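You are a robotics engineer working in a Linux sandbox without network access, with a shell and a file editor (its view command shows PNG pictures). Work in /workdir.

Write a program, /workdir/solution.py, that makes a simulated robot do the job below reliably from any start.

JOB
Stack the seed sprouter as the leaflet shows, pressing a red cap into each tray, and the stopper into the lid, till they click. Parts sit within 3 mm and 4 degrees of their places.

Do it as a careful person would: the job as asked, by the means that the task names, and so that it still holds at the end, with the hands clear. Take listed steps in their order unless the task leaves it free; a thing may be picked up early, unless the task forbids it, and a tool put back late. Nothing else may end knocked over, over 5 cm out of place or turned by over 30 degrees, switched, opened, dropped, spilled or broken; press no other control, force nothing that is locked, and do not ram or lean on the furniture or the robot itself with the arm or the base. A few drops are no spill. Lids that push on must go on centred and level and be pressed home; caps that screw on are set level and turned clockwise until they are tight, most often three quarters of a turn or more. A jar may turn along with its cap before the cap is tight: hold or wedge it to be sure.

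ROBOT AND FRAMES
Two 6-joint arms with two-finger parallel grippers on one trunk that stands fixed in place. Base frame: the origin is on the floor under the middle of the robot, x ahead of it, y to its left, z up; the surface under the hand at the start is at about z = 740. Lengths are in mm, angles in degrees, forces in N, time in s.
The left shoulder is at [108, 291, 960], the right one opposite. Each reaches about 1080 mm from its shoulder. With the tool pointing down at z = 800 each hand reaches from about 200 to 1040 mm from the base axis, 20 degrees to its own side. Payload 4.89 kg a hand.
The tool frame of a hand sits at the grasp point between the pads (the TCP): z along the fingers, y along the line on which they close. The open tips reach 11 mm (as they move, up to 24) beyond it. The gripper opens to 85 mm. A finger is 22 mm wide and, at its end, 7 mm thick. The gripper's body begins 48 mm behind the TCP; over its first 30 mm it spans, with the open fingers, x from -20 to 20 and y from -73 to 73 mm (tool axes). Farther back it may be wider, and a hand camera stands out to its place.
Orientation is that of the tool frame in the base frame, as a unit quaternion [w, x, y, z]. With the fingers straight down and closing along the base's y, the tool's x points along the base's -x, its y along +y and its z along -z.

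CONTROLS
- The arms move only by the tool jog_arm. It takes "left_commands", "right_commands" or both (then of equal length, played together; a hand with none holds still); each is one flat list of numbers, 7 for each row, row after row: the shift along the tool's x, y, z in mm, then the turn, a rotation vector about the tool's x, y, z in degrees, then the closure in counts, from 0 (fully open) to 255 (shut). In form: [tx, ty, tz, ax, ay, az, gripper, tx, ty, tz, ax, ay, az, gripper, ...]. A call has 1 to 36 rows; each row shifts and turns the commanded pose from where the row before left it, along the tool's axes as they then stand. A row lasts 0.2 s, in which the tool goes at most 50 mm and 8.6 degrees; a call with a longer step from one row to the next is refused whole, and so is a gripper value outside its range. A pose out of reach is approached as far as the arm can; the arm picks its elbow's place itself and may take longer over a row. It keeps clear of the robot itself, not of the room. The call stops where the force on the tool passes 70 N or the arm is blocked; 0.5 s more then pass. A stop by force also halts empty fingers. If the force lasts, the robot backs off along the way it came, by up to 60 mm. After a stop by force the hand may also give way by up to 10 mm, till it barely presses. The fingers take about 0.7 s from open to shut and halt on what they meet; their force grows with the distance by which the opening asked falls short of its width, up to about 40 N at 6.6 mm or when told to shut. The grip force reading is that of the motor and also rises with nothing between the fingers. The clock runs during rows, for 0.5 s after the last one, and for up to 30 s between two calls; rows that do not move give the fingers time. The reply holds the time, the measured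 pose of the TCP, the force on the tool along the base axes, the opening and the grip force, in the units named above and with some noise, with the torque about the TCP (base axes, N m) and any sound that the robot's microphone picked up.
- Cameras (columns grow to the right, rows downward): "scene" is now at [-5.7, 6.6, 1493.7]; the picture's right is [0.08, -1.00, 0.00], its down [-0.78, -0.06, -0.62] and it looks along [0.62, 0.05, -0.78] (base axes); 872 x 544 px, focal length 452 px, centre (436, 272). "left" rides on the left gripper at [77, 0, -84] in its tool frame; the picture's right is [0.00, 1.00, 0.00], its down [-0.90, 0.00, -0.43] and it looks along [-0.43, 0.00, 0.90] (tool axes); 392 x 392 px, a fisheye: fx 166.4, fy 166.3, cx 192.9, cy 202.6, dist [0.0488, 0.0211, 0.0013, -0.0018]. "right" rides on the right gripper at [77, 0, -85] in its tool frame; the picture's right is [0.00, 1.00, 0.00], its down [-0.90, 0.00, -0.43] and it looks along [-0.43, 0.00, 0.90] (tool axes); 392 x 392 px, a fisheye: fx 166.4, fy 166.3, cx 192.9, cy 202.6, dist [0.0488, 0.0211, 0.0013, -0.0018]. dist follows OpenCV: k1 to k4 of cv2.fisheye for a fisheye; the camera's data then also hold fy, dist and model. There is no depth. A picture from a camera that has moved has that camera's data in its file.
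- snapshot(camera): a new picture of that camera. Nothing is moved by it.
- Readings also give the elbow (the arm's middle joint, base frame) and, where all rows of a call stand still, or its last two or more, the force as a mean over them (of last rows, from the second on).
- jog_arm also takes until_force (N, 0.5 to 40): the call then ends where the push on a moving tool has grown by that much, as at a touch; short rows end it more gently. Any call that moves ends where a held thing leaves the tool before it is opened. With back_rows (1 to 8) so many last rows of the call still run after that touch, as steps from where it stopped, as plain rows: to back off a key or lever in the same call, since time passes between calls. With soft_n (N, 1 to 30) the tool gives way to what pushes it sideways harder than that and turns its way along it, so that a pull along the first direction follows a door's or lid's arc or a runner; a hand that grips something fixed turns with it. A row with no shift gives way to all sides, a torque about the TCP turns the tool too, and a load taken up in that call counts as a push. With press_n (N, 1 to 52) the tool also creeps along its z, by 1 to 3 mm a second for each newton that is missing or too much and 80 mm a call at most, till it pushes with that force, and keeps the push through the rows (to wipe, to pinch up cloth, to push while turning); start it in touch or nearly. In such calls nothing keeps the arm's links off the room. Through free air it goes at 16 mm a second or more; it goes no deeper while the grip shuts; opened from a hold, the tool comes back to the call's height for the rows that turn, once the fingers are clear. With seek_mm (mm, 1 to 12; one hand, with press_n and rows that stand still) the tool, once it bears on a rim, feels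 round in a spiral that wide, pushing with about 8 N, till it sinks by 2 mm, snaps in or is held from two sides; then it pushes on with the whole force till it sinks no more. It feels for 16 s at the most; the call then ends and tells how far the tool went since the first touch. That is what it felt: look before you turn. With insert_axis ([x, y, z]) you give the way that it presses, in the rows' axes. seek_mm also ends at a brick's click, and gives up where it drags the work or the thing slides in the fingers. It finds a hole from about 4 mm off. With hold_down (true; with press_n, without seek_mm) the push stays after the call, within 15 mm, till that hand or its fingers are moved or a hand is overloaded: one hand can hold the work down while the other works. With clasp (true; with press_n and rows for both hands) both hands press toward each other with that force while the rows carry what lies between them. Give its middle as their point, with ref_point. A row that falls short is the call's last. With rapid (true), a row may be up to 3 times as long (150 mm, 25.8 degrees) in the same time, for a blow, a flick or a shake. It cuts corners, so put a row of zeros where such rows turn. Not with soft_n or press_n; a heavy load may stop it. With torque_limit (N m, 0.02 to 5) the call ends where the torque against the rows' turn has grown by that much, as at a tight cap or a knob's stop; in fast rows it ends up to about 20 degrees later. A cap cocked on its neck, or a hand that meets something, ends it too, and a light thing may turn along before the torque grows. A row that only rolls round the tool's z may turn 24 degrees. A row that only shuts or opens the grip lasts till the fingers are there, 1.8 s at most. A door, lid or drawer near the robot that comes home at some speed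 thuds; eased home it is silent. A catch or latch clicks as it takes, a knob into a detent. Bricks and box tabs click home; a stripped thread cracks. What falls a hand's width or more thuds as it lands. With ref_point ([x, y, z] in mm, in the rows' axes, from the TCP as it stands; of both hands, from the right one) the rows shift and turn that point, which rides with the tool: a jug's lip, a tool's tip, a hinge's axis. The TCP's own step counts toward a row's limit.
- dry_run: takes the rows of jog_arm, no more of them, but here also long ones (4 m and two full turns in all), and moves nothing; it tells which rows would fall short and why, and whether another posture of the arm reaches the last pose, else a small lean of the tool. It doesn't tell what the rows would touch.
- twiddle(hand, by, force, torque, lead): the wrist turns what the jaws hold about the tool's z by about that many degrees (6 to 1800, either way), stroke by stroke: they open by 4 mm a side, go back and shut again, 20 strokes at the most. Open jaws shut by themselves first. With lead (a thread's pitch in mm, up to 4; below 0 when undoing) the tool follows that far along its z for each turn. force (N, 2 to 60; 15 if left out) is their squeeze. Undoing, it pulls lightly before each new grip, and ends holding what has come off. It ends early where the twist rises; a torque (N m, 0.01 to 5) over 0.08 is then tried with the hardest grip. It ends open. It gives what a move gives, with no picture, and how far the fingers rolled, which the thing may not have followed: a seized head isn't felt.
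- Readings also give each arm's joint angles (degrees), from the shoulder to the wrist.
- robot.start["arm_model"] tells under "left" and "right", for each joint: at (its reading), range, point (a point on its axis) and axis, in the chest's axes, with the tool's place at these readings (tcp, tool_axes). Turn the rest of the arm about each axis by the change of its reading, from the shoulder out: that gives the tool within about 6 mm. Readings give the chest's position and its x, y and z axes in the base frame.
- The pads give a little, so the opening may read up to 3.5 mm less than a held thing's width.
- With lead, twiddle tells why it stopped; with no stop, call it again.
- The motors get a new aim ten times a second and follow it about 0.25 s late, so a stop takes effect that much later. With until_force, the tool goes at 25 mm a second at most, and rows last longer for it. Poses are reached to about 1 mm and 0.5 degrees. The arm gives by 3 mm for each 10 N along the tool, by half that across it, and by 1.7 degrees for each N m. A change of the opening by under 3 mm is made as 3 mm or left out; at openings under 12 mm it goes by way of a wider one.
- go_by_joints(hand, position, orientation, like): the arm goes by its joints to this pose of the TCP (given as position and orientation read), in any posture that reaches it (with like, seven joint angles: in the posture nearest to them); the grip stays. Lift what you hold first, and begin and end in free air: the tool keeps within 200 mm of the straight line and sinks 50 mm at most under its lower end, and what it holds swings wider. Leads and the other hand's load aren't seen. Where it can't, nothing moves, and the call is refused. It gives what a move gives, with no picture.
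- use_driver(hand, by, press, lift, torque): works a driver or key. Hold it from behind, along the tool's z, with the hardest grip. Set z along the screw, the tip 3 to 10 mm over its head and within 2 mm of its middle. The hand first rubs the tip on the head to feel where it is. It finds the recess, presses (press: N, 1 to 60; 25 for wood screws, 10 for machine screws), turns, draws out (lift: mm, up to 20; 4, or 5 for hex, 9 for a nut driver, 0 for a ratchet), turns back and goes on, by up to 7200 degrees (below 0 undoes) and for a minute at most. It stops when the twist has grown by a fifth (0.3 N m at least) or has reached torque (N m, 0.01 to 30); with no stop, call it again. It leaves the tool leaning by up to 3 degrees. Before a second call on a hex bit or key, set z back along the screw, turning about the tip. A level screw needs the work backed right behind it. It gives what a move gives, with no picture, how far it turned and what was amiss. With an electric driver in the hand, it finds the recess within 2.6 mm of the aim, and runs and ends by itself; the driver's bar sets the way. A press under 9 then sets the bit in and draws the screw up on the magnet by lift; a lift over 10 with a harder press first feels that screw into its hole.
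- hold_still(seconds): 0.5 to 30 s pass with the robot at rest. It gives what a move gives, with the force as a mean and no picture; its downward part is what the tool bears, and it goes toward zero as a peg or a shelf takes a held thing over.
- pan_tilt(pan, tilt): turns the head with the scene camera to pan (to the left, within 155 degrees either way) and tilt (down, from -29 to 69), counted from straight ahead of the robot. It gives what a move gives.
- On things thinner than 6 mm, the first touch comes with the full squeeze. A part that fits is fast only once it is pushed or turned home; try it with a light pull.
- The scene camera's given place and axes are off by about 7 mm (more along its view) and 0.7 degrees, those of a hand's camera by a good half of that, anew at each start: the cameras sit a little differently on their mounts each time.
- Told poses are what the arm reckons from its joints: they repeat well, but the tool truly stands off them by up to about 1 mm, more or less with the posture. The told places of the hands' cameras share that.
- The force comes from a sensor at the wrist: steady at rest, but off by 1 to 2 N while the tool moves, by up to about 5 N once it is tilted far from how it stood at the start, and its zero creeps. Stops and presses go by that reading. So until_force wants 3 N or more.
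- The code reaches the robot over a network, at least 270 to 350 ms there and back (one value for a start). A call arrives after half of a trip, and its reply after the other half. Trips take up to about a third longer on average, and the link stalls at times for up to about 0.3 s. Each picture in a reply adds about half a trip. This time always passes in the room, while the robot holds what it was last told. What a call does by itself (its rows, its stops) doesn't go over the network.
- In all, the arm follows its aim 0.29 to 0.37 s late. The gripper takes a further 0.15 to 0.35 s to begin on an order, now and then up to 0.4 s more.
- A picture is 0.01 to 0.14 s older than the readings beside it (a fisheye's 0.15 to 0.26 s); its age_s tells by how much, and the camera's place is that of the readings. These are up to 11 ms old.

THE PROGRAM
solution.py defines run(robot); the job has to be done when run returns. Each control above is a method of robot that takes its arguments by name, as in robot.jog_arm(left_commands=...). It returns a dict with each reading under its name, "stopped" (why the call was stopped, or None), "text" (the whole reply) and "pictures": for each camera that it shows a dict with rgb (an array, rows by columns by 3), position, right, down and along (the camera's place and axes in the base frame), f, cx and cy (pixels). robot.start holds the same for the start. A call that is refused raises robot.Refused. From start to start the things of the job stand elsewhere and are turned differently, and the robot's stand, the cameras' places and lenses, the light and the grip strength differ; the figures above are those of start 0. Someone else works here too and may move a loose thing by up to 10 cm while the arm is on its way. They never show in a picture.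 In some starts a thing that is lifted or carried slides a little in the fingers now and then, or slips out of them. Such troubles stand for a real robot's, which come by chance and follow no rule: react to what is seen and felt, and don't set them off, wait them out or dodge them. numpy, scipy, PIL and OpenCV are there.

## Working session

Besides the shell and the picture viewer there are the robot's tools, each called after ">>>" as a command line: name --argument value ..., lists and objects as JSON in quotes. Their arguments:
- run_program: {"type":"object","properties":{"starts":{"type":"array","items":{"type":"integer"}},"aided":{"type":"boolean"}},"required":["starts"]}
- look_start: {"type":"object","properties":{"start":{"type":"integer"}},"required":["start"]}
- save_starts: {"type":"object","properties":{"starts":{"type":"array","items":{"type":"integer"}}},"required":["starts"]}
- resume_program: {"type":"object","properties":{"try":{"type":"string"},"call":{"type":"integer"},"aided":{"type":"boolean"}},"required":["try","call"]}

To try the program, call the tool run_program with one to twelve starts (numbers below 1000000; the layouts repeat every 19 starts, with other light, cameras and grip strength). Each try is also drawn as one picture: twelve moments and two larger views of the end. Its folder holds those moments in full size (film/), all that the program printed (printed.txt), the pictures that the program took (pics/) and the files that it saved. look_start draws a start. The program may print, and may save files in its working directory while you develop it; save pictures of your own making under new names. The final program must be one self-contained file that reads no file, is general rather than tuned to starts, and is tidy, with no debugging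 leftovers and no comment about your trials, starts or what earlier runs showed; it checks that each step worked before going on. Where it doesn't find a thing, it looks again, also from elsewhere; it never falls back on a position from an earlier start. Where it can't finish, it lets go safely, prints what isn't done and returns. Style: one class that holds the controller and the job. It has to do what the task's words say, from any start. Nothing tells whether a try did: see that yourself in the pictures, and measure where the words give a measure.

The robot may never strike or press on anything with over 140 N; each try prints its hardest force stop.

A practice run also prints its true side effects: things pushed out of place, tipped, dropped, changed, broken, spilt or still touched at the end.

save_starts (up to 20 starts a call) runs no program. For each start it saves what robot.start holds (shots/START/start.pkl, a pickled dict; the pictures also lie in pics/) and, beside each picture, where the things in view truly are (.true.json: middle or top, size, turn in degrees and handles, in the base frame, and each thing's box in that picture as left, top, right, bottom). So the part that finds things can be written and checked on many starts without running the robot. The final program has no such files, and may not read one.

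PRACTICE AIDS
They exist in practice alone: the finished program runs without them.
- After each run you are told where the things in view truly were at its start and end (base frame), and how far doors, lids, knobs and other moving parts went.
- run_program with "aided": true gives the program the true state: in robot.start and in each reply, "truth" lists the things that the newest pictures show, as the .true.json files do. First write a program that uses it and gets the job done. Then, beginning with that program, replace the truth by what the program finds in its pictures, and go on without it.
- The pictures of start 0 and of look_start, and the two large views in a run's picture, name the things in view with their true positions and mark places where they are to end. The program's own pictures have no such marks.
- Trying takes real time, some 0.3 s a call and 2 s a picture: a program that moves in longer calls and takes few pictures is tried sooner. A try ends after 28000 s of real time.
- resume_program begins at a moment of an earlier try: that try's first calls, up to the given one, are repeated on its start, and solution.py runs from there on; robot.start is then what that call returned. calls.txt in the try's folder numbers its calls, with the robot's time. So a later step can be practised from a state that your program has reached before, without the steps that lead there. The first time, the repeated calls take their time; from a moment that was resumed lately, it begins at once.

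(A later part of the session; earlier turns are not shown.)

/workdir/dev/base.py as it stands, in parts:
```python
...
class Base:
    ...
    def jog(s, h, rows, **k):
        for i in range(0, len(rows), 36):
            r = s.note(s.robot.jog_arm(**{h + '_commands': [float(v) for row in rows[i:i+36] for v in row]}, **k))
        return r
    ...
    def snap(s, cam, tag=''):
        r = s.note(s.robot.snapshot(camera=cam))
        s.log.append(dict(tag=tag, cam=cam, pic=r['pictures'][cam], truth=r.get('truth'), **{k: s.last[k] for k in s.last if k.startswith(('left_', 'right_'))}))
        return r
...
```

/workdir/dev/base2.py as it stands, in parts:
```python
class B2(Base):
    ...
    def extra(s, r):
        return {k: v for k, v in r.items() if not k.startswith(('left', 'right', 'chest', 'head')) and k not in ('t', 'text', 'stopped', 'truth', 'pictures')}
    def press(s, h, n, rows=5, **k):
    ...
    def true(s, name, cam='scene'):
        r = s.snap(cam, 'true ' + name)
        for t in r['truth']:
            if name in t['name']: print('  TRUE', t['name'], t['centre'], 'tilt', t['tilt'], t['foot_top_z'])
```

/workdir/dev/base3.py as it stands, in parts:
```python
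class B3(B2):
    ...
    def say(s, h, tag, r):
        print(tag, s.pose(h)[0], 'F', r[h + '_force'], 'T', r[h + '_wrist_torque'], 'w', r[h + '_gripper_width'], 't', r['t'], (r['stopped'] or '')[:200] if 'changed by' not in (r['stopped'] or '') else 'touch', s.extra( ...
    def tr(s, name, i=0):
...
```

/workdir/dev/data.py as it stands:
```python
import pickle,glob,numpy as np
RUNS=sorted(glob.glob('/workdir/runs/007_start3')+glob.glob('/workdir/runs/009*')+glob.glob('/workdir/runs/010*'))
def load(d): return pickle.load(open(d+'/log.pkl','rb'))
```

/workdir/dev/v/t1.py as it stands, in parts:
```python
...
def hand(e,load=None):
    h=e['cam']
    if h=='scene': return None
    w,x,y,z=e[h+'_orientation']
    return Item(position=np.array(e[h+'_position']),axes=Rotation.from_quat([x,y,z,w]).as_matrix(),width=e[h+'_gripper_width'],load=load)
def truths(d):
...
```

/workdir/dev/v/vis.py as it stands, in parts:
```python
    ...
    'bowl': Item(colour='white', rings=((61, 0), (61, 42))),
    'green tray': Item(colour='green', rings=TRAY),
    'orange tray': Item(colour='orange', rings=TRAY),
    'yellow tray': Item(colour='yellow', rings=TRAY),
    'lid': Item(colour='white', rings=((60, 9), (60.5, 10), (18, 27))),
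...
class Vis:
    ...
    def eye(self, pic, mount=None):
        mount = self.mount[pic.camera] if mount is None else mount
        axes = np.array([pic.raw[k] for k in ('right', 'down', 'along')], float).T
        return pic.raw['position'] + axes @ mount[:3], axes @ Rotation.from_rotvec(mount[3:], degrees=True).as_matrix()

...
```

```bash
cd /workdir && cat > dev/sol.py <<'E'
"""Stacks the seed sprouter: on the bowl three trays, each with its cap, then the lid with its stopper."""
from itertools import product
from types import SimpleNamespace as Item

import cv2
import numpy as np
from scipy.optimize import least_squares
from scipy.spatial.transform import Rotation

TABLE = 740.0
UP = np.array([0.0, 0.0, 1.0])
PARK = {'left': (560, 380, 1120), 'right': (560, -280, 1120)}
ARM_BASE = {'left': (60, 420), 'right': (60, -420)}
CAMERA = np.array([77.0, 0.0, -84.0])
TIPS = 24.3
SHUT = 255

# The order that the leaflet shows.
STEPS = ('green tray', 'cap', 'orange tray', 'cap', 'yellow tray', 'cap', 'lid', 'stopper')

# Every part is round. Heights count from its underside.
#   rings: (radius, height) of its outline       solids: (inner radius, outer radius, top) as an obstacle
#   floor: where a stray part lies on it         rise, socket: where the next large or small part sits
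#   grip: height of the TCP when it is taken     rim: the TCP's distance from its axis
#   opening: closure before the grasp            widths: openings that mean it is held
#   entry: how far it sinks into its seat        rests: tilts in which it can lie
TRAY = dict(small=False, radius=61, height=36, rings=((56, 1), (61, 9), (61, 36)),
            solids=((58, 61, 36), (-99, 61, 11), (-99, 4, 22)), floor=11, rise=29, socket=11,
            grip=40, rim=58.7, opening=170, widths=(1.8, 9), entry=7)
KINDS = {
    'bowl': Item(colour='white', small=False, radius=61, height=42, rings=((61, 0), (61, 42)),
                 solids=((-99, 61, 42),), floor=3, rise=35),
    'green tray': Item(colour='green', **TRAY),
    'orange tray': Item(colour='orange', **TRAY),
    'yellow tray': Item(colour='yellow', **TRAY),
    'lid': Item(colour='white', small=False, radius=60, height=27, rings=((60, 9), (60.5, 10), (18, 27)),
                solids=((-99, 61, 10), (-99, 18, 27)), floor=10, socket=19,
                grip=38, rim=0, opening=80, widths=(32, 39), entry=7),
    'cap': Item(colour='red', small=True, radius=7.8, height=17, rings=((7.8, 0), (7.8, 17)),
                solids=((-99, 10, 17),), grip=30, waist=8.5, opening=150, widths=(12, 19), entry=11,
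                rests=(0, 90, 180)),
    'stopper': Item(colour='blue', small=True, radius=13.5, height=21, rings=((7.5, 0), (13.5, 8), (13.5, 21)),
                    solids=((-99, 15, 24),), grip=35, waist=14.5, opening=110, widths=(18, 30), entry=8,
                    rests=(0, 53, 90, 180)),
}
DETENT = 1.2

# Hue, its spread and the least saturation of each colour.
HUES = {'red': (355, 16, 0.22), 'orange': (23, 12, 0.35), 'yellow': (49, 13, 0.3),
        'green': (115, 35, 0.2), 'blue': (214, 18, 0.4)}

# How far a fit may shift (mm) and turn (degrees) a part along and about x, y and z.
FLAT = (30, 30, 0, 0, 0, 0)
LEVEL = (30, 30, 10, 0, 0, 0)
ASKEW = (30, 30, 30, 15, 15, 0)


class Sprouter:
    """Finds the parts, stacks them with whichever hand is nearer and checks every step."""

    def __init__(self, robot):
        self.robot = robot
        self.state = dict(robot.start)
        self.hand = 'left'
        self.closure = {hand: 0 for hand in PARK}
        self.mount = {camera: np.zeros(6) for camera in ('scene', *PARK)}
        self.load = None
        self.clicks = 0
        self.loose = []
        self.walls = []
        self.stack = []
        self.centre = None
        self.bowl_axis = {}
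        self.todo = list(STEPS)
        self.doubts = []

    # ------------------------------------------------------------------ geometry

    @staticmethod
    def down(yaw=0.0, lean=0.0):
        """Tool axes with the fingers down, turned by yaw and leaning about the closing line."""
        return Rotation.from_euler('ZY', [yaw, 180 + lean], degrees=True).as_matrix()

    @staticmethod
    def frame(axis):
        side = np.cross(axis, [0, 1, 0] if abs(axis[1]) < 0.9 else [1, 0, 0])
        side /= np.linalg.norm(side)
        return np.array([side, np.cross(axis, side), axis]).T

    @staticmethod
    def apart(a, b):
        return float(np.hypot(a[0] - b[0], a[1] - b[1]))

    @staticmethod
    def tilt(part):
        return float(np.degrees(np.arccos(np.clip(part.axis[2], -1, 1))))

    def circles(self, part, rings, count):
        turn = np.linspace(0, 2 * np.pi, count, endpoint=False)
        local = np.concatenate([np.c_[r * np.cos(turn), r * np.sin(turn), np.full(count, h)] for r, h in rings])
        return part.base + local @ self.frame(part.axis).T

    def shell(self, part, count=24):
        return self.circles(part, KINDS[part.kind].rings, count)

    def middle(self, part):
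        return part.base + part.axis * KINDS[part.kind].height / 2

    def underside(self, part):
        return self.shell(part)[:, 2].min() if KINDS[part.kind].small else part.base[2]

    def resting(self, kind, place, floor, axis=UP):
        """A part with its middle over a place and its lowest point on a floor."""
        part = Item(kind=kind, base=np.array([*place[:2], 0.0]) - axis * KINDS[kind].height / 2, axis=axis)
        part.base[2] += floor - self.underside(part)
        return part

    def top(self):
        """The uppermost large part of the stack, where it ought to be."""
        return self.resting(self.stack[-1], self.centre, TABLE + sum(KINDS[kind].rise for kind in self.stack[:-1]))

    def roof(self):
        return self.top().base[2] + KINDS[self.stack[-1]].height if self.stack else TABLE + KINDS['bowl'].height

    def hand_points(self, width):
        """The outline of the hand in the tool frame."""
        half = width / 2
        fingers = ((11, half, TIPS), (11, half + 7, TIPS), (11, half + 14, 18), (14, half + 20, -3),
                   (16, half + 27, -24), (16, min(half + 48, 70), -50), (20, 73, -63), (20, 73, -80))
        points = [(side_x * x, side_y * y, z) for x, y, z in fingers for side_x in (-1, 0, 1) for side_y in (-1, 1)]
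        points += product((-54, 62, 98), (-22, 0, 22), (-79, -110))
        points += [(46 * np.cos(a), 46 * np.sin(a), z) for a in np.arange(12) * np.pi / 6 for z in (-90, -160, -230)]
        return np.array(points, float)

    def body(self):
        """The outline of the working hand and its load in the tool frame."""
        if self.load:
            return np.vstack([self.hand_points(self.width()), self.shell(self.load)])
        return self.hand_points(85 - self.closure[self.hand] / 3)

    def obstacles(self):
        """Rows of x, y, inner radius, outer radius, top and how much the side recedes with height."""
        rows = [(0, 0, -99, 9999, TABLE, 0), *self.walls]
        for part in self.loose + ([self.top()] if self.stack else []):
            rows += [(*self.middle(part)[:2], inner, outer, self.underside(part) + top, 0)
                     for inner, outer, top in KINDS[part.kind].solids]
        return np.array(rows, float)

    @staticmethod
    def clearance(points, obstacles):
        """Room round some points. Heights are known well, so a gap above a thing counts for more."""
        x, y, inner, outer, top, recedes = obstacles.T[..., None]
        distance = np.hypot(points[:, 0] - x, points[:, 1] - y)
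        beside = np.maximum(inner - distance, distance - outer) + recedes * (points[:, 2] - TABLE)
        above = points[:, 2] - top
        return float(np.maximum(beside, np.where(above > 0, 10, 1) * above).min())

    # ------------------------------------------------------------------ motion

    def call(self, control, **arguments):
        reply = getattr(self.robot, control)(**arguments)
        self.state.update(reply)
        self.clicks += any(sound in str(reply.get('heard')) for sound in ('snap', 'click'))
        return reply

    def pose(self):
        w, x, y, z = self.state[self.hand + '_orientation']
        return np.array(self.state[self.hand + '_position'], float), Rotation.from_quat([x, y, z, w]).as_matrix()

    def width(self):
        return self.state[self.hand + '_gripper_width']

    def force(self):
        return np.array(self.state[self.hand + '_force'], float)

    def commands(self, rows):
        return {self.hand + '_commands': [float(v) for row in rows for v in (*row, self.closure[self.hand])]}

    def jog(self, rows, **options):
        """Play rows and return why they were stopped; a lost load or a hard stop ends the attempt."""
        stopped = self.call('jog_arm', **self.commands(rows), **options)['stopped'] or ''
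        if self.load and self.width() < KINDS[self.load.kind].widths[0]:
            kind, self.load = self.load.kind, None
            raise RuntimeError(f'the {kind} slipped out of the fingers')
        if 'its limit' in stopped or 'blocked' in stopped:
            raise RuntimeError(stopped)
        return stopped

    def rows(self, position, axes, step):
        """A straight way from the present pose to another."""
        start, start_axes = self.pose()
        turn = Rotation.from_matrix(start_axes.T @ axes).as_rotvec(degrees=True)
        count = int(max(np.linalg.norm(position - start) / step, np.linalg.norm(turn) / 8)) + 1
        return [[*((position - start) / count @ start_axes
                   @ Rotation.from_rotvec(turn * i / count, degrees=True).as_matrix()), *(turn / count)]
                for i in range(count)]

    def move(self, position, axes, within=3.0):
        position = np.array(position, float)
        for _ in range(4):
            self.jog(self.rows(position, axes, 25 if self.load else 45)[:35] + [np.zeros(6)])
            miss = self.pose()[0] - position
            if np.hypot(*miss[:2]) < within and abs(miss[2]) < within + 1:
                return
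        if np.linalg.norm(miss) > 5:
            raise RuntimeError(f'the {self.hand} hand does not reach {position.round()}')

    def shift(self, vector, count, **options):
        return self.jog([[*(np.array(vector) / count @ self.pose()[1]), 0, 0, 0]] * count, **options)

    def touch(self, depth, force=4):
        """Sink slowly by some depth at most and tell whether something was met."""
        return 'changed by' in self.shift(-depth * UP, min(int(depth) + 1, 36), until_force=force)

    def grip(self, *closures):
        for closure in closures:
            self.closure[self.hand] = closure
            self.jog([np.zeros(6)])

    def reaches(self, position, axes):
        return 'short' not in self.robot.dry_run(**self.commands(self.rows(position, axes, 100)))['text']

    def free_level(self, poses, level):
        """The lowest height from a level up at which the hand is clear in all of these poses."""
        points = np.vstack([[*position[:2], 0] + self.body() @ axes.T for position, axes in poses])
        obstacles = self.obstacles()
        while level < 1040 and self.clearance(points + (level - 10) * UP, obstacles) < 15:
            level += 10
        return level

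    def over_all(self, axes):
        """The height of the TCP at which hand and load pass over the stack."""
        return self.roof() + 22 - (self.body() @ axes.T)[:, 2].min()

    def travel(self, position, axes, within=3.0):
        """Go up as far as needed, across, and down to a pose."""
        start, start_axes = self.pose()
        position = np.array(position, float)
        turn = Rotation.from_matrix(start_axes.T @ axes).as_rotvec()
        way = [(start + share * (position - start), start_axes @ Rotation.from_rotvec(share * turn).as_matrix())
               for share in np.linspace(0, 1, 9)]
        level = min(start[2], position[2])
        if self.apart(start, position) > 110:
            level = max(level, self.over_all(start_axes), self.over_all(axes))
        level = self.free_level(way, level)
        if start[2] < level - 3:
            self.move([*start[:2], level], start_axes)
        if position[2] < level - 3:
            self.move([*position[:2], level], axes)
        self.move(position, axes, within)

    def park(self):
        if np.linalg.norm(self.pose()[0] - PARK[self.hand]) > 10:
            self.travel(PARK[self.hand], self.down(), within=5)

    def use(self, hand):
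        if hand != self.hand:
            self.park()
            self.hand = hand

    # ------------------------------------------------------------------ seeing

    def look(self, camera=None):
        """A new picture, balanced on the grey of the table."""
        camera = camera or self.hand
        raw = self.call('snapshot', camera=camera)['pictures'][camera]
        rgb = raw['rgb'].astype(np.float32)
        high, low = rgb.max(2), rgb.min(2)
        table = rgb[(high > 40) & (high < 130) & (high - low < 0.3 * high)]
        grey = np.median(table, axis=0) if len(table) else np.full(3, 80, np.float32)
        rgb *= 1 + (grey.mean() / grey - 1) * np.clip((255 - low[..., None]) / 80, 0, 1)
        hand = None if camera == 'scene' else (*self.pose(), self.width(), self.load)
        return Item(camera=camera, raw=raw, hand=hand, hue=cv2.cvtColor(rgb, cv2.COLOR_RGB2HSV)[..., 0],
                    high=rgb.max(2), low=rgb.min(2), grey=float(grey.mean()), tints={})

    @staticmethod
    def tint(picture, colour):
        """How strongly each pixel shows a colour, and a soft mask of it."""
        if colour not in picture.tints:
            chroma = picture.high - picture.low
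            if colour == 'white':
                strength = np.maximum(picture.low - np.maximum(chroma - 20, 0), 0)
                needed = 1.2 * picture.grey + 40
            else:
                hue, spread, least = HUES[colour]
                off = np.abs((picture.hue - hue + 180) % 360 - 180)
                strength = chroma * np.clip((spread - off) / 6 + 0.5, 0, 1)
                needed = least * (picture.high + 20)
            picture.tints[colour] = strength, np.clip(2 * strength / needed - 1.5, 0, 1)
        return picture.tints[colour]

    def eye(self, picture):
        """The camera's place and axes, corrected for how it sits on its mount."""
        mount = self.mount[picture.camera]
        axes = np.array([picture.raw[key] for key in ('right', 'down', 'along')], float).T
        return (picture.raw['position'] + axes @ mount[:3],
                axes @ Rotation.from_rotvec(mount[3:], degrees=True).as_matrix())

    def project(self, picture, points):
        position, axes = self.eye(picture)
        local, raw = (points - position) @ axes, picture.raw
        radius = np.hypot(local[..., 0], local[..., 1]) + 1e-9
        angle = np.minimum(np.arctan2(radius, local[..., 2]), 1.55)
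        if raw.get('model') == 'fisheye':
            spread = angle * np.polyval([*raw['dist'][::-1], 1], angle ** 2)
        else:
            spread = np.tan(angle)
        focal = [raw['f'], raw.get('fy', raw['f'])]
        return local[..., :2] * (spread / radius)[..., None] * focal + [raw['cx'], raw['cy']]

    @staticmethod
    def sample(image, pixels):
        pixels = pixels.astype(np.float32)
        return cv2.remap(image.astype(np.float32), pixels[..., 0], pixels[..., 1], cv2.INTER_LINEAR)

    def visible(self, picture, points, kind):
        """Which points lie in the picture, hidden neither by the hand nor by another part in it."""
        pixels = self.project(picture, points)
        size = np.array(picture.hue.shape[::-1])
        seen = ((pixels > 4) & (pixels < size - 5)).all(1)
        if picture.hand is None:
            return seen
        position, axes, width, load = picture.hand
        eye = self.eye(picture)[0]
        length = np.linalg.norm(points - eye, axis=1, keepdims=True)
        steps = np.minimum(np.arange(40, 220, 3.0)[:, None, None], length - 3)
        x, y, z = np.moveaxis((eye + steps * (points - eye) / length - position) @ axes, -1, 0)
        outside, tips = np.abs(y) - width / 2, np.interp(width, [28, 42, 64, 85], [26, 24, 20, 13])
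        hidden = (np.abs(x) < 13) & (z < tips) & (outside > -0.5) & (outside < 12 + 0.6 * (tips - z))
        hidden |= (np.abs(x) < 25) & ((z < -42) | (z < -20) & (outside > -8))
        if load and load.kind != kind:
            middle, shape = self.middle(load), KINDS[load.kind]
            hidden |= ((np.hypot(x - middle[0], y - middle[1]) < shape.radius + 3)
                       & (np.abs(z - middle[2]) < shape.height / 2 + 5))
        return seen & ~hidden.any(0) & (np.linalg.norm(pixels - size / 2, axis=1) < size[1] / 2)

    def outline(self, picture, part):
        """The visible points of a part's silhouette, their pixels and the outward normals there."""
        points = self.shell(part, 96)
        rays = points - self.eye(picture)[0]
        local = rays @ self.frame(rays.mean(0) / np.linalg.norm(rays.mean(0)))
        flat = 1000 * local[:, :2] / local[:, 2:]
        hull = cv2.convexHull(flat.astype(np.float32), returnPoints=False).ravel()
        hull = np.append(hull, hull[0])
        run = np.append(0, np.cumsum(np.linalg.norm(np.diff(flat[hull], axis=0), axis=1)))
        evenly = np.linspace(0, run[-1], 72, endpoint=False)
        points = np.array([np.interp(evenly, run, column) for column in points[hull].T]).T
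        pixels = self.project(picture, points)
        normals = (np.roll(pixels, -1, 0) - np.roll(pixels, 1, 0))[:, ::-1] * [1, -1]
        normals *= np.sign(np.sum(normals * (pixels - pixels.mean(0))))
        normals /= np.linalg.norm(normals, axis=1, keepdims=True) + 1e-9
        seen = self.visible(picture, points, part.kind)
        return points[seen], pixels[seen], normals[seen]

    def edges(self, picture, part, reach):
        """Where the part's colour really ends, within some pixels of its expected silhouette."""
        points, pixels, normals = self.outline(picture, part)
        found = np.zeros(len(points), bool)
        if len(points):
            steps = np.arange(-reach - 2, reach + 2.01, 0.25)
            lines = pixels[:, None] + steps[:, None] * normals[:, None]
            strength, mask = (self.sample(image, lines) for image in self.tint(picture, KINDS[part.kind].colour))
            if 'tray' in part.kind:
                # A brightly lit rim loses its hue.
                glare = self.sample(picture.high, lines) - 1.2 * picture.grey
                strength, mask = 0.5 * strength + np.maximum(glare, 0), np.maximum(mask, glare / 100)
            between = steps[1:] - 0.125
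            ends = (mask[:, :-1] >= 0.5) & (mask[:, 1:] < 0.5) & (np.abs(between) <= reach)
            outermost = between[::-1][np.argmax(ends[:, ::-1], axis=1)]
            fall = np.maximum(-np.diff(strength, axis=1), 0) ** 2 + 1e-9
            fall *= np.abs(between - outermost[:, None] + 0.3) < 1.8
            pixels = pixels + (fall @ between / fall.sum(1))[:, None] * normals
            found = ends.any(1)
        return Item(picture=picture, offsets=points[found] - self.middle(part), pixels=pixels[found],
                    normals=normals[found], seen=len(points))

    def fit(self, pictures, part, play, reaches=(8, 4, 2.5), mount_play=(0,) * 6, guides=None):
        """Move a part, and if asked the camera on its mount, till its silhouette fits the pictures.

        The result's match is the share of the silhouette that lies on an edge. Guides tell where
        to look for the edges at first in each picture.
        """
        camera, mount = pictures[0].camera, self.mount[pictures[0].camera]
        start, fitted = self.middle(part), Item(kind=part.kind, base=part.base, axis=part.axis)
        scale = np.array([*play, *mount_play, 0.5], float)
        free, change = scale > 0, np.zeros(13)

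        def apply(values):
            change[free] = values * scale[free]
            self.mount[camera] = mount + change[6:12]
            turn = Rotation.from_rotvec(change[3:6], degrees=True).as_matrix()
            fitted.axis = turn @ part.axis
            fitted.base = start + change[:3] - fitted.axis * KINDS[part.kind].height / 2
            return turn

        def misses(values):
            turn = apply(values) @ turned.T
            return np.concatenate([
                np.sum((view.pixels - self.project(view.picture, self.middle(fitted) + view.offsets @ turn.T))
                       * view.normals, axis=1) for view in views]) - change[12]

        def cost(values):
            miss = misses(values) * 6 / reach
            return np.append(np.sign(miss) * np.sqrt(np.log1p(miss ** 2)), 0.5 * values)

        best = np.zeros(free.sum())
        for reach in reaches:
            turned = apply(best)
            views = [self.edges(picture, guide, reach)
                     for picture, guide in zip(pictures, guides or [fitted] * len(pictures))]
            best, guides = least_squares(cost, best, max_nfev=15, x_scale='jac').x, None
        seen = max(sum(view.seen for view in views), 25 * len(pictures))
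        fitted.match = float(np.exp(-(misses(best) / 0.8) ** 2).sum() / seen)
        return fitted

    def plane(self, picture, height, near, within, cell):
        """A grid on a level plane, round a place or over the whole table, and its pixels."""
        low, high = ((230, -620), (1100, 750)) if near is None else (near[:2] - within, near[:2] + within)
        x, y = np.meshgrid(*(np.arange(a, b, cell) for a, b in zip(low, high)), indexing='ij')
        points = np.stack([x, y, np.full_like(x, height)], axis=-1)
        return points, self.project(picture, points)

    def spots(self, picture, kind, floor, near=None, within=0):
        """Patches of a part's colour and size on a floor, best first."""
        shape = KINDS[kind]
        cell, radius = (2.0 if shape.small else 4.0), shape.radius
        height = floor + (10 if kind == 'lid' else 0.6 * shape.height)
        points, pixels = self.plane(picture, height, near, within + radius + 30, cell)
        mask = self.sample(self.tint(picture, shape.colour)[1], pixels)
        busy = self.sample((picture.high > 1.2 * picture.grey + 50)
                           | (picture.high - picture.low > 0.35 * (picture.high + 20)), pixels)

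        def mean(image, inner, outer):
            span = np.arange(-int(outer / cell) - 1, int(outer / cell) + 2) * cell
            distance = np.hypot(span[:, None], span)
            kernel = np.clip(np.minimum(outer - distance, distance - inner) / cell + 0.5, 0, 1)
            return cv2.filter2D(image, -1, (kernel / kernel.sum()).astype(np.float32), borderType=cv2.BORDER_CONSTANT)

        score = mean(mask, -cell, radius + 2) - mean(mask, radius + 8, radius + 22)
        crowd = mean(busy, radius + 10, radius + 28)
        if near is not None:
            score[np.linalg.norm(points[..., :2] - near[:2], axis=-1) > within] = 0
        found = []
        while score.max() > 0.35 and len(found) < (16 if shape.small else 6):
            best = np.unravel_index(np.argmax(score), score.shape)
            found.append(self.resting(kind, points[best], floor))
            found[-1].crowd = crowd[best]
            score[np.linalg.norm(points - points[best], axis=-1) < 1.3 * radius + 6] = 0
        return found

    def shade(self, picture, part, inner, outer):
        """The brightness of the darkest bit of one ring (radius, height) against that of another."""
        dark, light = (self.sample(picture.high, self.project(picture, self.circles(part, rings, 12))[None])
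                       for rings in ([(share * inner[0], inner[1]) for share in (0.4, 1)], [outer]))
        return float(np.percentile(dark, 15) / (np.median(light) + 1))

    def sightings(self, picture, kind, near=None, within=0, floors=(TABLE,)):
        """The parts of a kind that a picture shows, on the table or on other parts."""
        if KINDS[kind].small:
            parts = [self.bedded(picture, spot) for spot in self.spots(picture, kind, TABLE, near, within)]
            return [part for part in parts if part]
        for floor in floors:
            parts = [self.fit([picture], spot, FLAT if floor == TABLE else ASKEW)
                     for spot in self.spots(picture, kind, floor, near, within) if spot.crowd < 0.5]
            parts = [part for part in parts if part.match > 0.55 and TABLE - 15 < part.base[2] < self.roof() + 30]
            if KINDS[kind].colour == 'white':
                # Only the lid has a dark bore.
                parts = [part for part in parts if (self.shade(picture, part, (5, 27), (25, 10)) < 0.62) == (kind == 'lid')]
            if parts:
                return [max(parts, key=lambda part: part.match)]
        return []

    def bedded(self, picture, spot):
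        """Follow the line of sight to a small part down to what it lies on."""
        eye = self.eye(picture)[0]
        ray = self.middle(spot) - eye
        beds = ([self.top()] if self.stack else []) + [part for part in self.loose if not KINDS[part.kind].small]
        for bed in beds:
            floor = bed.base[2] + KINDS[bed.kind].floor
            place = eye + ray * (floor + KINDS[spot.kind].height / 2 - eye[2]) / ray[2]
            if self.apart(place, bed.base) < 58 and spot.crowd > 0.4:
                return self.resting(spot.kind, place, floor)
        behind_wall = any(self.apart(spot.base, wall) < wall[3] for wall in self.walls)
        return spot if spot.crowd < 0.6 and not behind_wall else None

    def refind(self, picture, part, within):
        """The best fit of a part where it was last seen or near there, in the same posture."""
        guesses = [part] + [self.resting(part.kind, spot.base, self.underside(part), part.axis)
                            for spot in self.spots(picture, part.kind, self.underside(part), self.middle(part), within)[:3]]
        return max((self.fit([picture], guess, FLAT) for guess in guesses), key=lambda fitted: fitted.match)

    def notice(self, picture, near=None, within=0, missing=None):
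        """Note the loose parts that a picture shows; a missing one is also sought on top of others."""
        for kind in KINDS:
            if kind in self.todo or not self.stack:
                floors = TABLE + np.array([0, 10, 50, 90]) if kind == missing else (TABLE,)
                parts = [part for part in self.sightings(picture, kind, near, within, floors)
                         if min(self.apart(part.base, base) for base in ARM_BASE.values()) < 1060]
                self.loose = parts + [old for old in self.loose if old.kind != kind
                                      or all(self.apart(old.base, part.base) > 45 for part in parts)]

    def find_leaflet(self, picture):
        """Take the white area that is far wider than any part for a wall that leans back."""
        points, pixels = self.plane(picture, TABLE, None, 0, 6.0)
        white = (self.sample(self.tint(picture, 'white')[1], pixels) > 0.5) & (points[..., 0] > 700)
        count, labels, boxes, _ = cv2.connectedComponentsWithStats(white.astype(np.uint8))
        wide = np.isin(labels, [i for i in range(1, count) if boxes[i, cv2.CC_STAT_WIDTH] * 6 > 300])
        wide = np.maximum.accumulate(wide, axis=0)
        self.walls = [(x + 20, y, -99, 25, TABLE + 270, 0.25) for x, y, _ in points[::5, ::5][wide[::5, ::5]]]

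    def search(self, kind):
        """Look with the head, then with the hands from one place after another, till a part shows."""
        views = [(hand, PARK[hand]) for hand in PARK]
        views += [(hand, (x, side * y, 1030)) for y in (80, 330) for x in (720, 480)
                  for hand, side in (('left', 1), ('right', -1))]
        self.park()
        self.notice(self.look('scene'), missing=kind)
        for hand, position in views:
            if any(part.kind == kind for part in self.loose):
                return
            self.use(hand)
            self.closure[hand] = 0
            self.travel(position, self.down())
            self.notice(self.look(), np.array(position, float), 450, missing=kind)

    def recall(self, kind):
        """The part of a kind to go for: one that lies on another first, else the nearest to the stack."""
        if all(part.kind != kind for part in self.loose):
            self.search(kind)
        parts = [part for part in self.loose if part.kind == kind]
        if not parts:
            raise RuntimeError(f'no {kind} is to be seen')
        if len(parts) > 1 and KINDS[kind].small:
            parts.sort(key=lambda part: (self.underside(part) < TABLE + 5, self.apart(part.base, self.centre)))
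        return parts[0]

    def forget(self, part):
        self.loose = [other for other in self.loose
                      if other.kind != part.kind or self.apart(self.middle(other), self.middle(part)) > 12]

    def view(self, place, level, axes):
        """A picture with the TCP over a place, as low as there is room for from a level up."""
        self.travel([*place[:2], self.free_level([(place, axes)], level)], axes)
        return self.look()

    def examine(self, guess):
        """Find from three sides how a part lies that does not simply stand on the table."""
        shape, place, floor = KINDS[guess.kind], self.middle(guess), self.underside(guess)
        pictures = [self.view(place + offset, floor + (75 if shape.small else 130), self.down())
                    for offset in ((0, 0, 0), (35, 65, 0), (35, -65, 0))]
        if not shape.small:
            return self.fit(pictures, guess, ASKEW, reaches=(14, 8, 4, 2.5))
        axes = [Rotation.from_euler('yz', [tilt, turn], degrees=True).apply(UP)
                for tilt in shape.rests for turn in (range(0, 360, 45) if tilt % 180 else [0])]
        part = max((self.fit(pictures, self.resting(guess.kind, place, floor, axis), (10, 10, 5, 0, 0, 30))
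                    for axis in axes), key=lambda fitted: fitted.match)
        if part.kind == 'cap' and self.closed_end(pictures, part) < 0:
            part.base, part.axis = part.base + shape.height * part.axis, -part.axis
        return part

    def closed_end(self, pictures, cap):
        """Above zero if the pictures show the cap's top closed and its underside hollow."""
        vote = 0.0
        for picture, (side, height) in product(pictures, ((1, KINDS['cap'].height), (-1, 0))):
            sight = self.eye(picture)[0] - self.middle(cap)
            facing = side * cap.axis @ sight / np.linalg.norm(sight)
            if facing > 0.25:
                vote += side * facing * (self.shade(picture, cap, (2.5, height), (6, height)) - 0.75)
        return vote

    def stands(self, picture, part):
        """Whether a part plainly stands upright on the table."""
        shape = KINDS[part.kind]
        if self.tilt(part) > 1 or part.base[2] > TABLE + 1:
            return False
        if not shape.small:
            return part.match > 0.6
        face = [(share * shape.radius, shape.height) for share in (0.55, 0.7)]
        return part.match > 0.75 and self.shade(picture, part, *face) > 0.75

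    def sight_stack(self, axes, aside=(0, 0, 0)):
        """Look straight down on the stack and note where its top is."""
        for extra in (0, 0, 80, 0):
            place = self.top().base - axes @ (CAMERA + aside)
            picture = self.view(place, self.over_all(axes) + extra, axes)
            seen = self.refind(picture, self.top(), 150)
            if seen.match > 0.5:
                moved, self.centre = self.apart(seen.base, self.centre), seen.base[:2]
                if moved < 12 and not extra:
                    return picture
        raise RuntimeError('the stack is not where it was')

    def calibrate(self):
        """Find how the hand's camera sits on its mount from views of the bowl, and the bowl's axis."""
        for _ in range(3):
            pictures, guides = [], []
            for yaw, height, aside in ((0, 190, 77), (-90, 90, 77), (90, 90, 77), (0, 90, 77), (0, 90, 30)):
                axes = self.down(yaw)
                pictures.append(self.view(self.top().base - aside * axes[:, 0], TABLE + height, axes))
                spots = self.spots(pictures[-1], 'bowl', TABLE, self.top().base, 130)
                fits = [self.fit(pictures[-1:], spot, LEVEL, reaches=(14, 6, 2.5)) for spot in spots]
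                fits = [bowl for bowl in fits if bowl.match > 0.5 and self.shade(pictures[-1], bowl, (5, 27), (25, 10)) > 0.62]
                if not fits:
                    break
                guides.append(min(fits, key=lambda bowl: self.apart(bowl.base, self.centre)))
                if len(guides) == 1:
                    self.centre = guides[0].base[:2]
            else:
                self.mount[self.hand] = np.zeros(6)
                bowl = self.fit(pictures, self.top(), FLAT, (8, 8, 4, 2.5), (5, 5, 8, 1, 1, 1), guides)
                if bowl.match > 0.75:
                    self.centre = self.bowl_axis[self.hand] = bowl.base[:2]
                    return
                self.mount[self.hand] = np.zeros(6)
        raise RuntimeError(f'the {self.hand} camera does not make out the bowl')

    # ------------------------------------------------------------------ taking and setting down

    def grasps(self, part):
        """Ways to take a part: a cost, the pose, and the lean of the hand when it sets the part down."""
        shape = KINDS[part.kind]
        if not shape.small:
            level = Rotation.align_vectors([part.axis], [UP])[0].as_matrix()
            for yaw, side in product(range(-90, 91, 10), (-1, 1)):
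                axes = level @ self.down(yaw)
                position = part.base + shape.grip * part.axis + side * shape.rim * axes[:, 1]
                yield 0.04 * abs(yaw) + 0.02 * self.apart(position, self.centre), position, axes, 0
            return
        upright, lying = self.tilt(part) < 20, 20 < self.tilt(part) < 160
        heading = np.degrees(np.arctan2(part.axis[1], part.axis[0]))
        yaws = [yaw for yaw in heading + 90 * np.arange(-3, 4) if abs(yaw) < 100] if lying else range(-90, 91, 10)
        waist = part.base + shape.waist * part.axis
        for yaw in yaws:
            along = part.axis @ self.down(yaw)
            turn = np.clip(np.degrees(np.arctan2(along[0], -along[2])), -90, 90)
            ways = [(10 * (not upright) + 0.2 * abs(lean) + 0.4 * abs(offset), lean, lean, offset)
                    for lean, offset in product((0, -15, 15), (0, -5, 5))]
            if not upright and abs(along[1]) < 0.2:
                # Lean against the turn by half of it, so that the hand stays off the table on both sides.
                deeper = max(shape.radius - 9, 0)
                ways += [(0, -way / 2, way / 2, -np.sign(way) * deeper) for way in ([turn] if lying else [90, -90])]
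            for cost, lean, last_lean, offset in ways:
                gap = (shape.grip - TIPS if upright else 1.7) + 11 * abs(np.sin(np.radians(lean)))
                tips = np.array([*waist[:2], self.underside(part) + gap]) + offset * self.down(yaw)[:, 0]
                axes = self.down(yaw, lean)
                yield cost + 0.03 * abs(yaw), tips - TIPS * axes[:, 2], axes, last_lean

    def choose_grasp(self, part):
        body, obstacles = self.body(), self.obstacles()
        rated = [(self.clearance(position + body @ axes.T, obstacles), cost, position, axes, lean)
                 for cost, position, axes, lean in self.grasps(part)]
        rated = sorted((way for way in rated if way[0] > 0.5), key=lambda way: way[1] - min(way[0], 15))
        for _, _, position, axes, lean in rated[:40]:
            if self.reaches(position, axes):
                return position, axes, lean
        raise RuntimeError(f'there is no room to take the {part.kind}')

    def locate(self, kind):
        """Bring the nearer hand over a part and find how it lies."""
        guess = self.recall(kind)
        self.use(min(ARM_BASE, key=lambda hand: self.apart(guess.base, ARM_BASE[hand])))
        self.closure[self.hand] = KINDS[kind].opening
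        place = self.middle(guess)
        picture = self.view(place, self.underside(guess) + (80 if KINDS[kind].small else 100), self.down())
        self.forget(guess)
        self.notice(picture, place, 220)
        near = [part for part in self.loose if part.kind == kind and self.apart(part.base, place) < 45]
        if not near and (KINDS[kind].small or not self.spots(picture, kind, self.underside(guess), place, 45)):
            raise RuntimeError(f'the {kind} is not where it was')
        part = self.refind(picture, min(near, key=lambda part: self.apart(part.base, place), default=guess), 12 if near else 45)
        if not self.stands(picture, part):
            part = self.examine(part)
        if part.match < 0.45:
            raise RuntimeError(f'it is not clear how the {kind} lies')
        return part

    def pick(self, part):
        """Take a part after a last look at it; returns the hand's axes for setting it down."""
        shape = KINDS[part.kind]
        self.forget(part)
        try:
            position, axes, lean = self.choose_grasp(part)
            self.travel(position + 35 * UP, axes)
            picture = self.look()
            seen = self.refind(picture, part, 12)
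            if seen.match < 0.45 or self.apart(seen.base, part.base) > 5:
                self.notice(picture, part.base, 220)
                raise RuntimeError(f'the {part.kind} has moved')
            position = position + seen.base - part.base
            self.move(position + 30 * UP, axes, within=0.6)
            if self.touch(self.pose()[0][2] - position[2], force=8) and self.pose()[0][2] > position[2] + 3:
                raise RuntimeError(f'the fingers met something above the {part.kind}')
            self.grip(SHUT)
            if not shape.widths[0] < self.width() < shape.widths[1]:
                raise RuntimeError(f'the fingers missed the {part.kind}')
        except RuntimeError:
            self.loose.append(part)
            raise
        position, held_axes = self.pose()
        self.load = Item(kind=part.kind, base=(seen.base - position) @ held_axes, axis=seen.axis @ held_axes)
        # The fingers centre what they close on, and turn a tray square to them.
        if shape.small:
            self.load.base[1] -= self.middle(self.load)[1]
        elif shape.rim:
            self.load.base[:2] = 0, np.sign(self.load.base[1]) * shape.rim
        else:
            self.load.base[1] = 0
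        axes_then = self.down(np.degrees(np.arctan2(-axes[0, 1], axes[1, 1])), lean)
        self.move([*position[:2], max(self.over_all(axes), position[2] + 25)], axes)
        return axes_then

    def release(self):
        """Open gently and rise straight up."""
        shape, self.load = KINDS[self.load.kind], None
        self.grip(*range(232, shape.opening, -16)[:3 * (not shape.small and shape.rim > 0)], shape.opening)
        position, axes = self.pose()
        self.move(position + 35 * UP, axes)

    def set_aside(self, axes):
        """Set the load down on a free stretch of the table."""
        position, obstacles = self.pose()[0], self.obstacles()[1:]
        places = [self.centre + offset for offset in product(range(-210, 151, 30), range(-330, 331, 30))]
        places = [place for place in places if place[0] > 360 and 380 < self.apart(place, ARM_BASE[self.hand]) < 760]
        place = max(places, key=lambda place: min(self.clearance(np.array([[*place, TABLE]]), obstacles), 150)
                    - 0.1 * self.apart(place, position))
        part = self.resting(self.load.kind, place, TABLE, axes @ self.load.axis)
        self.travel(part.base - axes @ self.load.base + 18 * UP, axes)
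        self.touch(30)
        self.release()
        self.loose.insert(0, self.resting(part.kind, place, TABLE))

    # ------------------------------------------------------------------ the job

    def aim(self):
        """Where the next large part belongs: on the stack's top, as near the bowl's axis as its play allows."""
        offset = self.bowl_axis[self.hand] - self.centre
        if np.linalg.norm(offset) > 4.5:
            self.bowl_axis = {hand: axis - offset for hand, axis in self.bowl_axis.items()}
            return self.centre
        return self.centre + offset * min(1, 0.8 / (np.linalg.norm(offset) + 1e-9))

    def check_load(self, picture):
        """Allow for the load having slid in the fingers."""
        position, axes = self.pose()
        held = Item(kind=self.load.kind, base=position + axes @ self.load.base, axis=axes @ self.load.axis)
        small = KINDS[held.kind].small
        seen = self.fit([picture], held, (0, 0, 6, 0, 0, 0) if small else (3, 3, 6, 0, 0, 0))
        slide = seen.base - held.base
        if seen.match > 0.35:
            slide[:2] *= np.linalg.norm(slide[:2]) > 3
            slide[2] *= slide[2] < -2
            self.load.base = self.load.base + slide @ axes

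    def put_in(self, axes):
        """Lower the load into its seat on the stack and let go."""
        shape, below = KINDS[self.load.kind], KINDS[self.stack[-1]]
        for attempt in range(3):
            self.check_load(self.sight_stack(axes))
            if shape.small:
                seat = np.append(self.centre, self.top().base[2] + below.socket + DETENT)
            else:
                seat = np.append(self.aim(), self.top().base[2] + below.rise)
            position = seat - axes @ self.load.base
            self.move([*position[:2], self.pose()[0][2]], axes)
            self.move(position + (shape.entry + 10) * UP, axes, within=0.3)
            met = self.touch(shape.entry + 18)
            if met and self.pose()[0][2] > position[2] + shape.entry / 2 and (shape.small or attempt):
                self.jog([np.zeros(6)] * 5, press_n=9, seek_mm=5, insert_axis=[float(v) for v in -UP @ axes])
            if met and self.pose()[0][2] < position[2] + shape.entry / 2:
                return self.release()
            self.move([*self.pose()[0][:2], self.over_all(axes)], axes)
        raise RuntimeError(f'the {self.load.kind} does not go into its seat')

    def press(self, kind, axes, clicks):
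        """Press a small part home with the shut fingertips, giving way sideways, till it clicks."""
        top = self.top()
        position = top.base + (KINDS[top.kind].socket + DETENT + KINDS[kind].height + TIPS) * UP
        self.closure[self.hand] = 246
        self.travel(position + 25 * UP, axes)
        self.move(position + 12 * UP, axes, within=0.4)
        zero = self.force()
        if self.touch(18) and self.pose()[0][2] < position[2] + 6:
            way = np.zeros(3)
            for _ in range(18):
                force = self.force() - zero
                if force[2] > (12 if self.clicks > clicks else 54):
                    break
                step = np.append(np.clip(0.15 * force[:2], -0.6, 0.6), -2.5)
                self.shift(step, 2)
                way += step
            self.shift(-way, 4)
        self.move([*self.pose()[0][:2], self.over_all(axes)], axes)

    def press_home(self, kind, axes, clicks):
        """Press till the click is heard, looking each time whether the part is in the middle of the stack."""
        for _ in range(3):
            self.press(kind, axes, clicks)
            picture = self.sight_stack(axes)
            top = self.top()
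            seen = self.refind(picture, self.resting(kind, self.centre, top.base[2] + KINDS[top.kind].socket), 6)
            if seen.match < 0.35 or self.apart(seen.base, self.centre) > 4:
                raise RuntimeError(f'the {kind} is not in its seat')
            if self.clicks > clicks:
                return picture
        self.doubts.append(f'no click was heard from the {kind} on the {self.stack[-1]}')
        return picture

    def check_top(self, axes, picture=None):
        """See from two sides that the stack's top sits level and fully down; else it is to be laid anew."""
        pictures = [picture or self.sight_stack(axes)]
        for side in (1, -1):
            place = self.top().base - axes @ (CAMERA + [-20, 40 * side, 0])
            pictures.append(self.view(place, self.over_all(axes), axes))
            seen = self.fit(pictures, self.top(), ASKEW)
            if seen.match > 0.6 and self.tilt(seen) < 2.5 and seen.base[2] < self.top().base[2] + 2.5:
                return
        if seen.match > 0.6:
            self.todo.insert(0, self.stack.pop())
            self.loose.insert(0, seen)
            raise RuntimeError(f'the {seen.kind} does not sit level')

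    def add(self, kind):
        """One try at the next step. A small part that has fallen over is first stood up."""
        part = self.locate(kind)
        axes = self.pick(part)
        if KINDS[kind].small and self.tilt(part) > 20:
            return self.set_aside(self.down(np.degrees(np.arctan2(axes[0, 1], axes[1, 1]))) @ self.down().T @ axes)
        clicks, picture = self.clicks, None
        self.put_in(axes)
        axes = self.down(np.degrees(np.arctan2(-axes[0, 1], axes[1, 1])))
        if KINDS[kind].small:
            picture = self.press_home(kind, axes, clicks)
        else:
            self.stack.append(kind)
        self.todo.pop(0)
        self.check_top(axes, picture)

    def recover(self):
        """Empty the hand, lift it and look round for what has moved or fallen."""
        if self.load:
            self.set_aside(self.down(0, np.degrees(np.arctan2(self.load.axis[0], -self.load.axis[2])).clip(-45, 45)))
        if self.todo:
            self.grip(min(self.closure[self.hand], KINDS[self.todo[0]].opening))
        position, axes = self.pose()
        self.move([*position[:2], max(position[2], self.roof() + 130)], axes)
        self.closure[self.hand] = 0
        self.move(self.pose()[0], self.down())
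        if self.stack and self.todo:
            self.notice(self.look(), position, 300, missing=self.todo[0])

    def begin(self):
        """Park both hands, survey the table and calibrate both cameras on the bowl."""
        for self.hand in PARK:
            self.park()
        picture = self.look('scene')
        self.find_leaflet(picture)
        self.notice(picture)
        bowl = self.recall('bowl')
        self.forget(bowl)
        self.stack, self.centre = ['bowl'], bowl.base[:2]
        try:
            for hand in PARK:
                self.use(hand)
                self.calibrate()
        except RuntimeError:
            self.stack = []
            raise

    def run(self):
        tries = 0
        while self.todo and tries < 12:
            left, tries = len(self.todo), tries + 1
            try:
                self.add(self.todo[0]) if self.stack else self.begin()
            except (RuntimeError, self.robot.Refused) as trouble:
                print('Trying again:', trouble)
                self.safely(self.recover)
            if len(self.todo) < left:
                tries = 0
        self.safely(self.park)
        for doubt in self.doubts:
            print('Not sure:', doubt)
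        print('Not done: ' + ', '.join(self.todo) if self.todo else 'The sprouter is stacked.')

    def safely(self, action):
        for _ in range(2):
            try:
                return action()
            except (RuntimeError, self.robot.Refused) as trouble:
                print('Trouble:', trouble)


def run(robot):
    Sprouter(robot).run()
E
cat > dev/off.py <<'E'
# offline harness: feeds logged pictures to the solution's own vision
import sys,json,time; sys.path[:0]=['/workdir/dev']
from data import *; from sol import *
np.set_printoptions(precision=2,suppress=True,linewidth=200)
NAME={'bowl':'bowl','green tray':'green','orange tray':'orange','yellow tray':'yellow','lid':'lid','cap':'cap','stopper':'stopper'}
K={v:k for k,v in NAME.items()}
class Fake:
    start={}
    def snapshot(s,camera): return {'pictures':{camera:s.e['pic']}}
def new(): return Sprouter(Fake())
def pic(V,e):
    V.robot.e=e; V.state.update({k:v for k,v in e.items() if k.startswith(('left_','right_'))})
    if e['cam']!='scene': V.hand=e['cam']
    return V.look(e['cam'])
def truths(d): return json.load(open(f"/workdir/shots/{int(d.split('start')[1])%19}/pics/000_scene.true.json"))['things']
def cal(V,L,T):
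    b=np.array([t for t in T if 'bowl' in t['name']][0]['centre'])
    for h in ('left','right'):
        P=[pic(V,e) for e in L if e['tag']=='cal' and e['cam']==h]
        G=[V.fit([p],V.spots(p,'bowl',740,b,60)[0],LEVEL,reaches=(14,6,2.5)) for p in P]
        V.fit(P,V.resting('bowl',b,740),FLAT,(8,8,4,2.5),(5,5,8,1,1,1),G)
E
cat > dev/o1.py <<'E'
from off import *
def check(V,T,tag):
    out=tag
    for k in KINDS:
        G=[np.array(t['centre'][:2]) for t in T if NAME[k] in t['name']]
        P=[p for p in V.loose if p.kind==k]
        errs=[min(np.linalg.norm(g-p.base[:2]) for g in G) for p in P]
        out+=f" {NAME[k][:3]}:"+','.join((f'{e:.0f}' if e<35 else f'!{p.base.round()}')+(f'/{p.match:.2f}' if hasattr(p,'match') else '') for e,p in zip(errs,P))+('' if len(P)>=(3 if k=='cap' else 1) else 'MISSING')
    return out
for d in RUNS:
    L=load(d); T=truths(d)
    for i in (2,0,1):
        V=new(); p=pic(V,L[i]); t=time.time()
        if i==2: V.find_leaflet(p); W=V.walls
        V.walls=W
        V.notice(p,None if i==2 else V.pose()[0],450)
        if i==2 or len(sys.argv)>1: print(check(V,T,d[-7:]+L[i]['cam'][0]),f't {time.time()-t:.1f}',len(W),np.array(W)[:,:2].min(0) if W else '')
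E
python3 dev/o1.py
```

```text
_start3s bow:4/0.89 gre:6/0.89 ora:6/0.91 yel:7/0.94 lid:5/0.94 cap:4,6,5,21,23,10 sto:3 t 0.8 124 [ 880. -380.]
_start1s bow:17/0.73 gre:10/0.84 ora:23/0.92 yel:21/0.94 lid:17/0.98 cap:13,22,15,31 sto:18 t 1.0 74 [ 970. -410.]
_start2s bow:11/0.74 gre:9/0.86 ora:9/0.92 yel:12/0.92 lid:12/0.94 cap:11,12,16,20,11,16 sto:13 t 1.0 65 [ 970. -200.]
start10s bow:9/0.77 gre:9/0.87 ora:9/0.94 yel:13/0.94 lid:4/0.97 cap:5,6,9,24,11 sto:14 t 0.9 122 [ 880. -440.]
start11s bow:12/0.75 gre:9/0.80 ora:12/0.94 yel:13/0.93 lid:9/0.95 cap:8,7,13,6,29 sto:10 t 1.0 123 [ 880. -620.]
_start4s bow:14/0.71 gre:14/0.83 ora:14/0.92 yel:17/0.92 lid:18/0.94 cap:15,16,14,![916. 498. 740.],25 sto:15 t 1.1 117 [ 880. -500.]
_start5s bow:13/0.94 gre:9/0.84 ora:16/0.94 yel:8/0.95 lid:18/0.96 cap:17,13,12,10 sto:13 t 1.2 44 [1030. -290.]
_start6s bow:11/0.71 gre:6/0.86 ora:12/0.69 yel:9/0.92 lid:9/0.96 cap:9,7,8,![1084.  594.  740.],9,![ 308. -326.  740.],![1074. -564.  740.],![1090.  610.  740.] sto:11 t 1.2 29 [1060. -410.]
_start7s bow:6/0.75 gre:4/0.90 ora:9/0.93 yel:6/0.93 lid:11/0.93 cap:6,9,10 sto:5 t 1.0 82 [ 940. -470.]
_start8s bow:17/0.82 gre:12/0.86 ora:23/0.91 yel:20/0.94 lid:14/0.97 cap:20,20,18,33 sto:19 t 1.0 124 [ 880. -470.]
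_start9s bow:8/0.79 gre:7/0.86 ora:9/0.93 yel:10/0.94 lid:8/0.96 cap:8,8,10,15 sto:8 t 1.0 125 [ 850. -290.]
```

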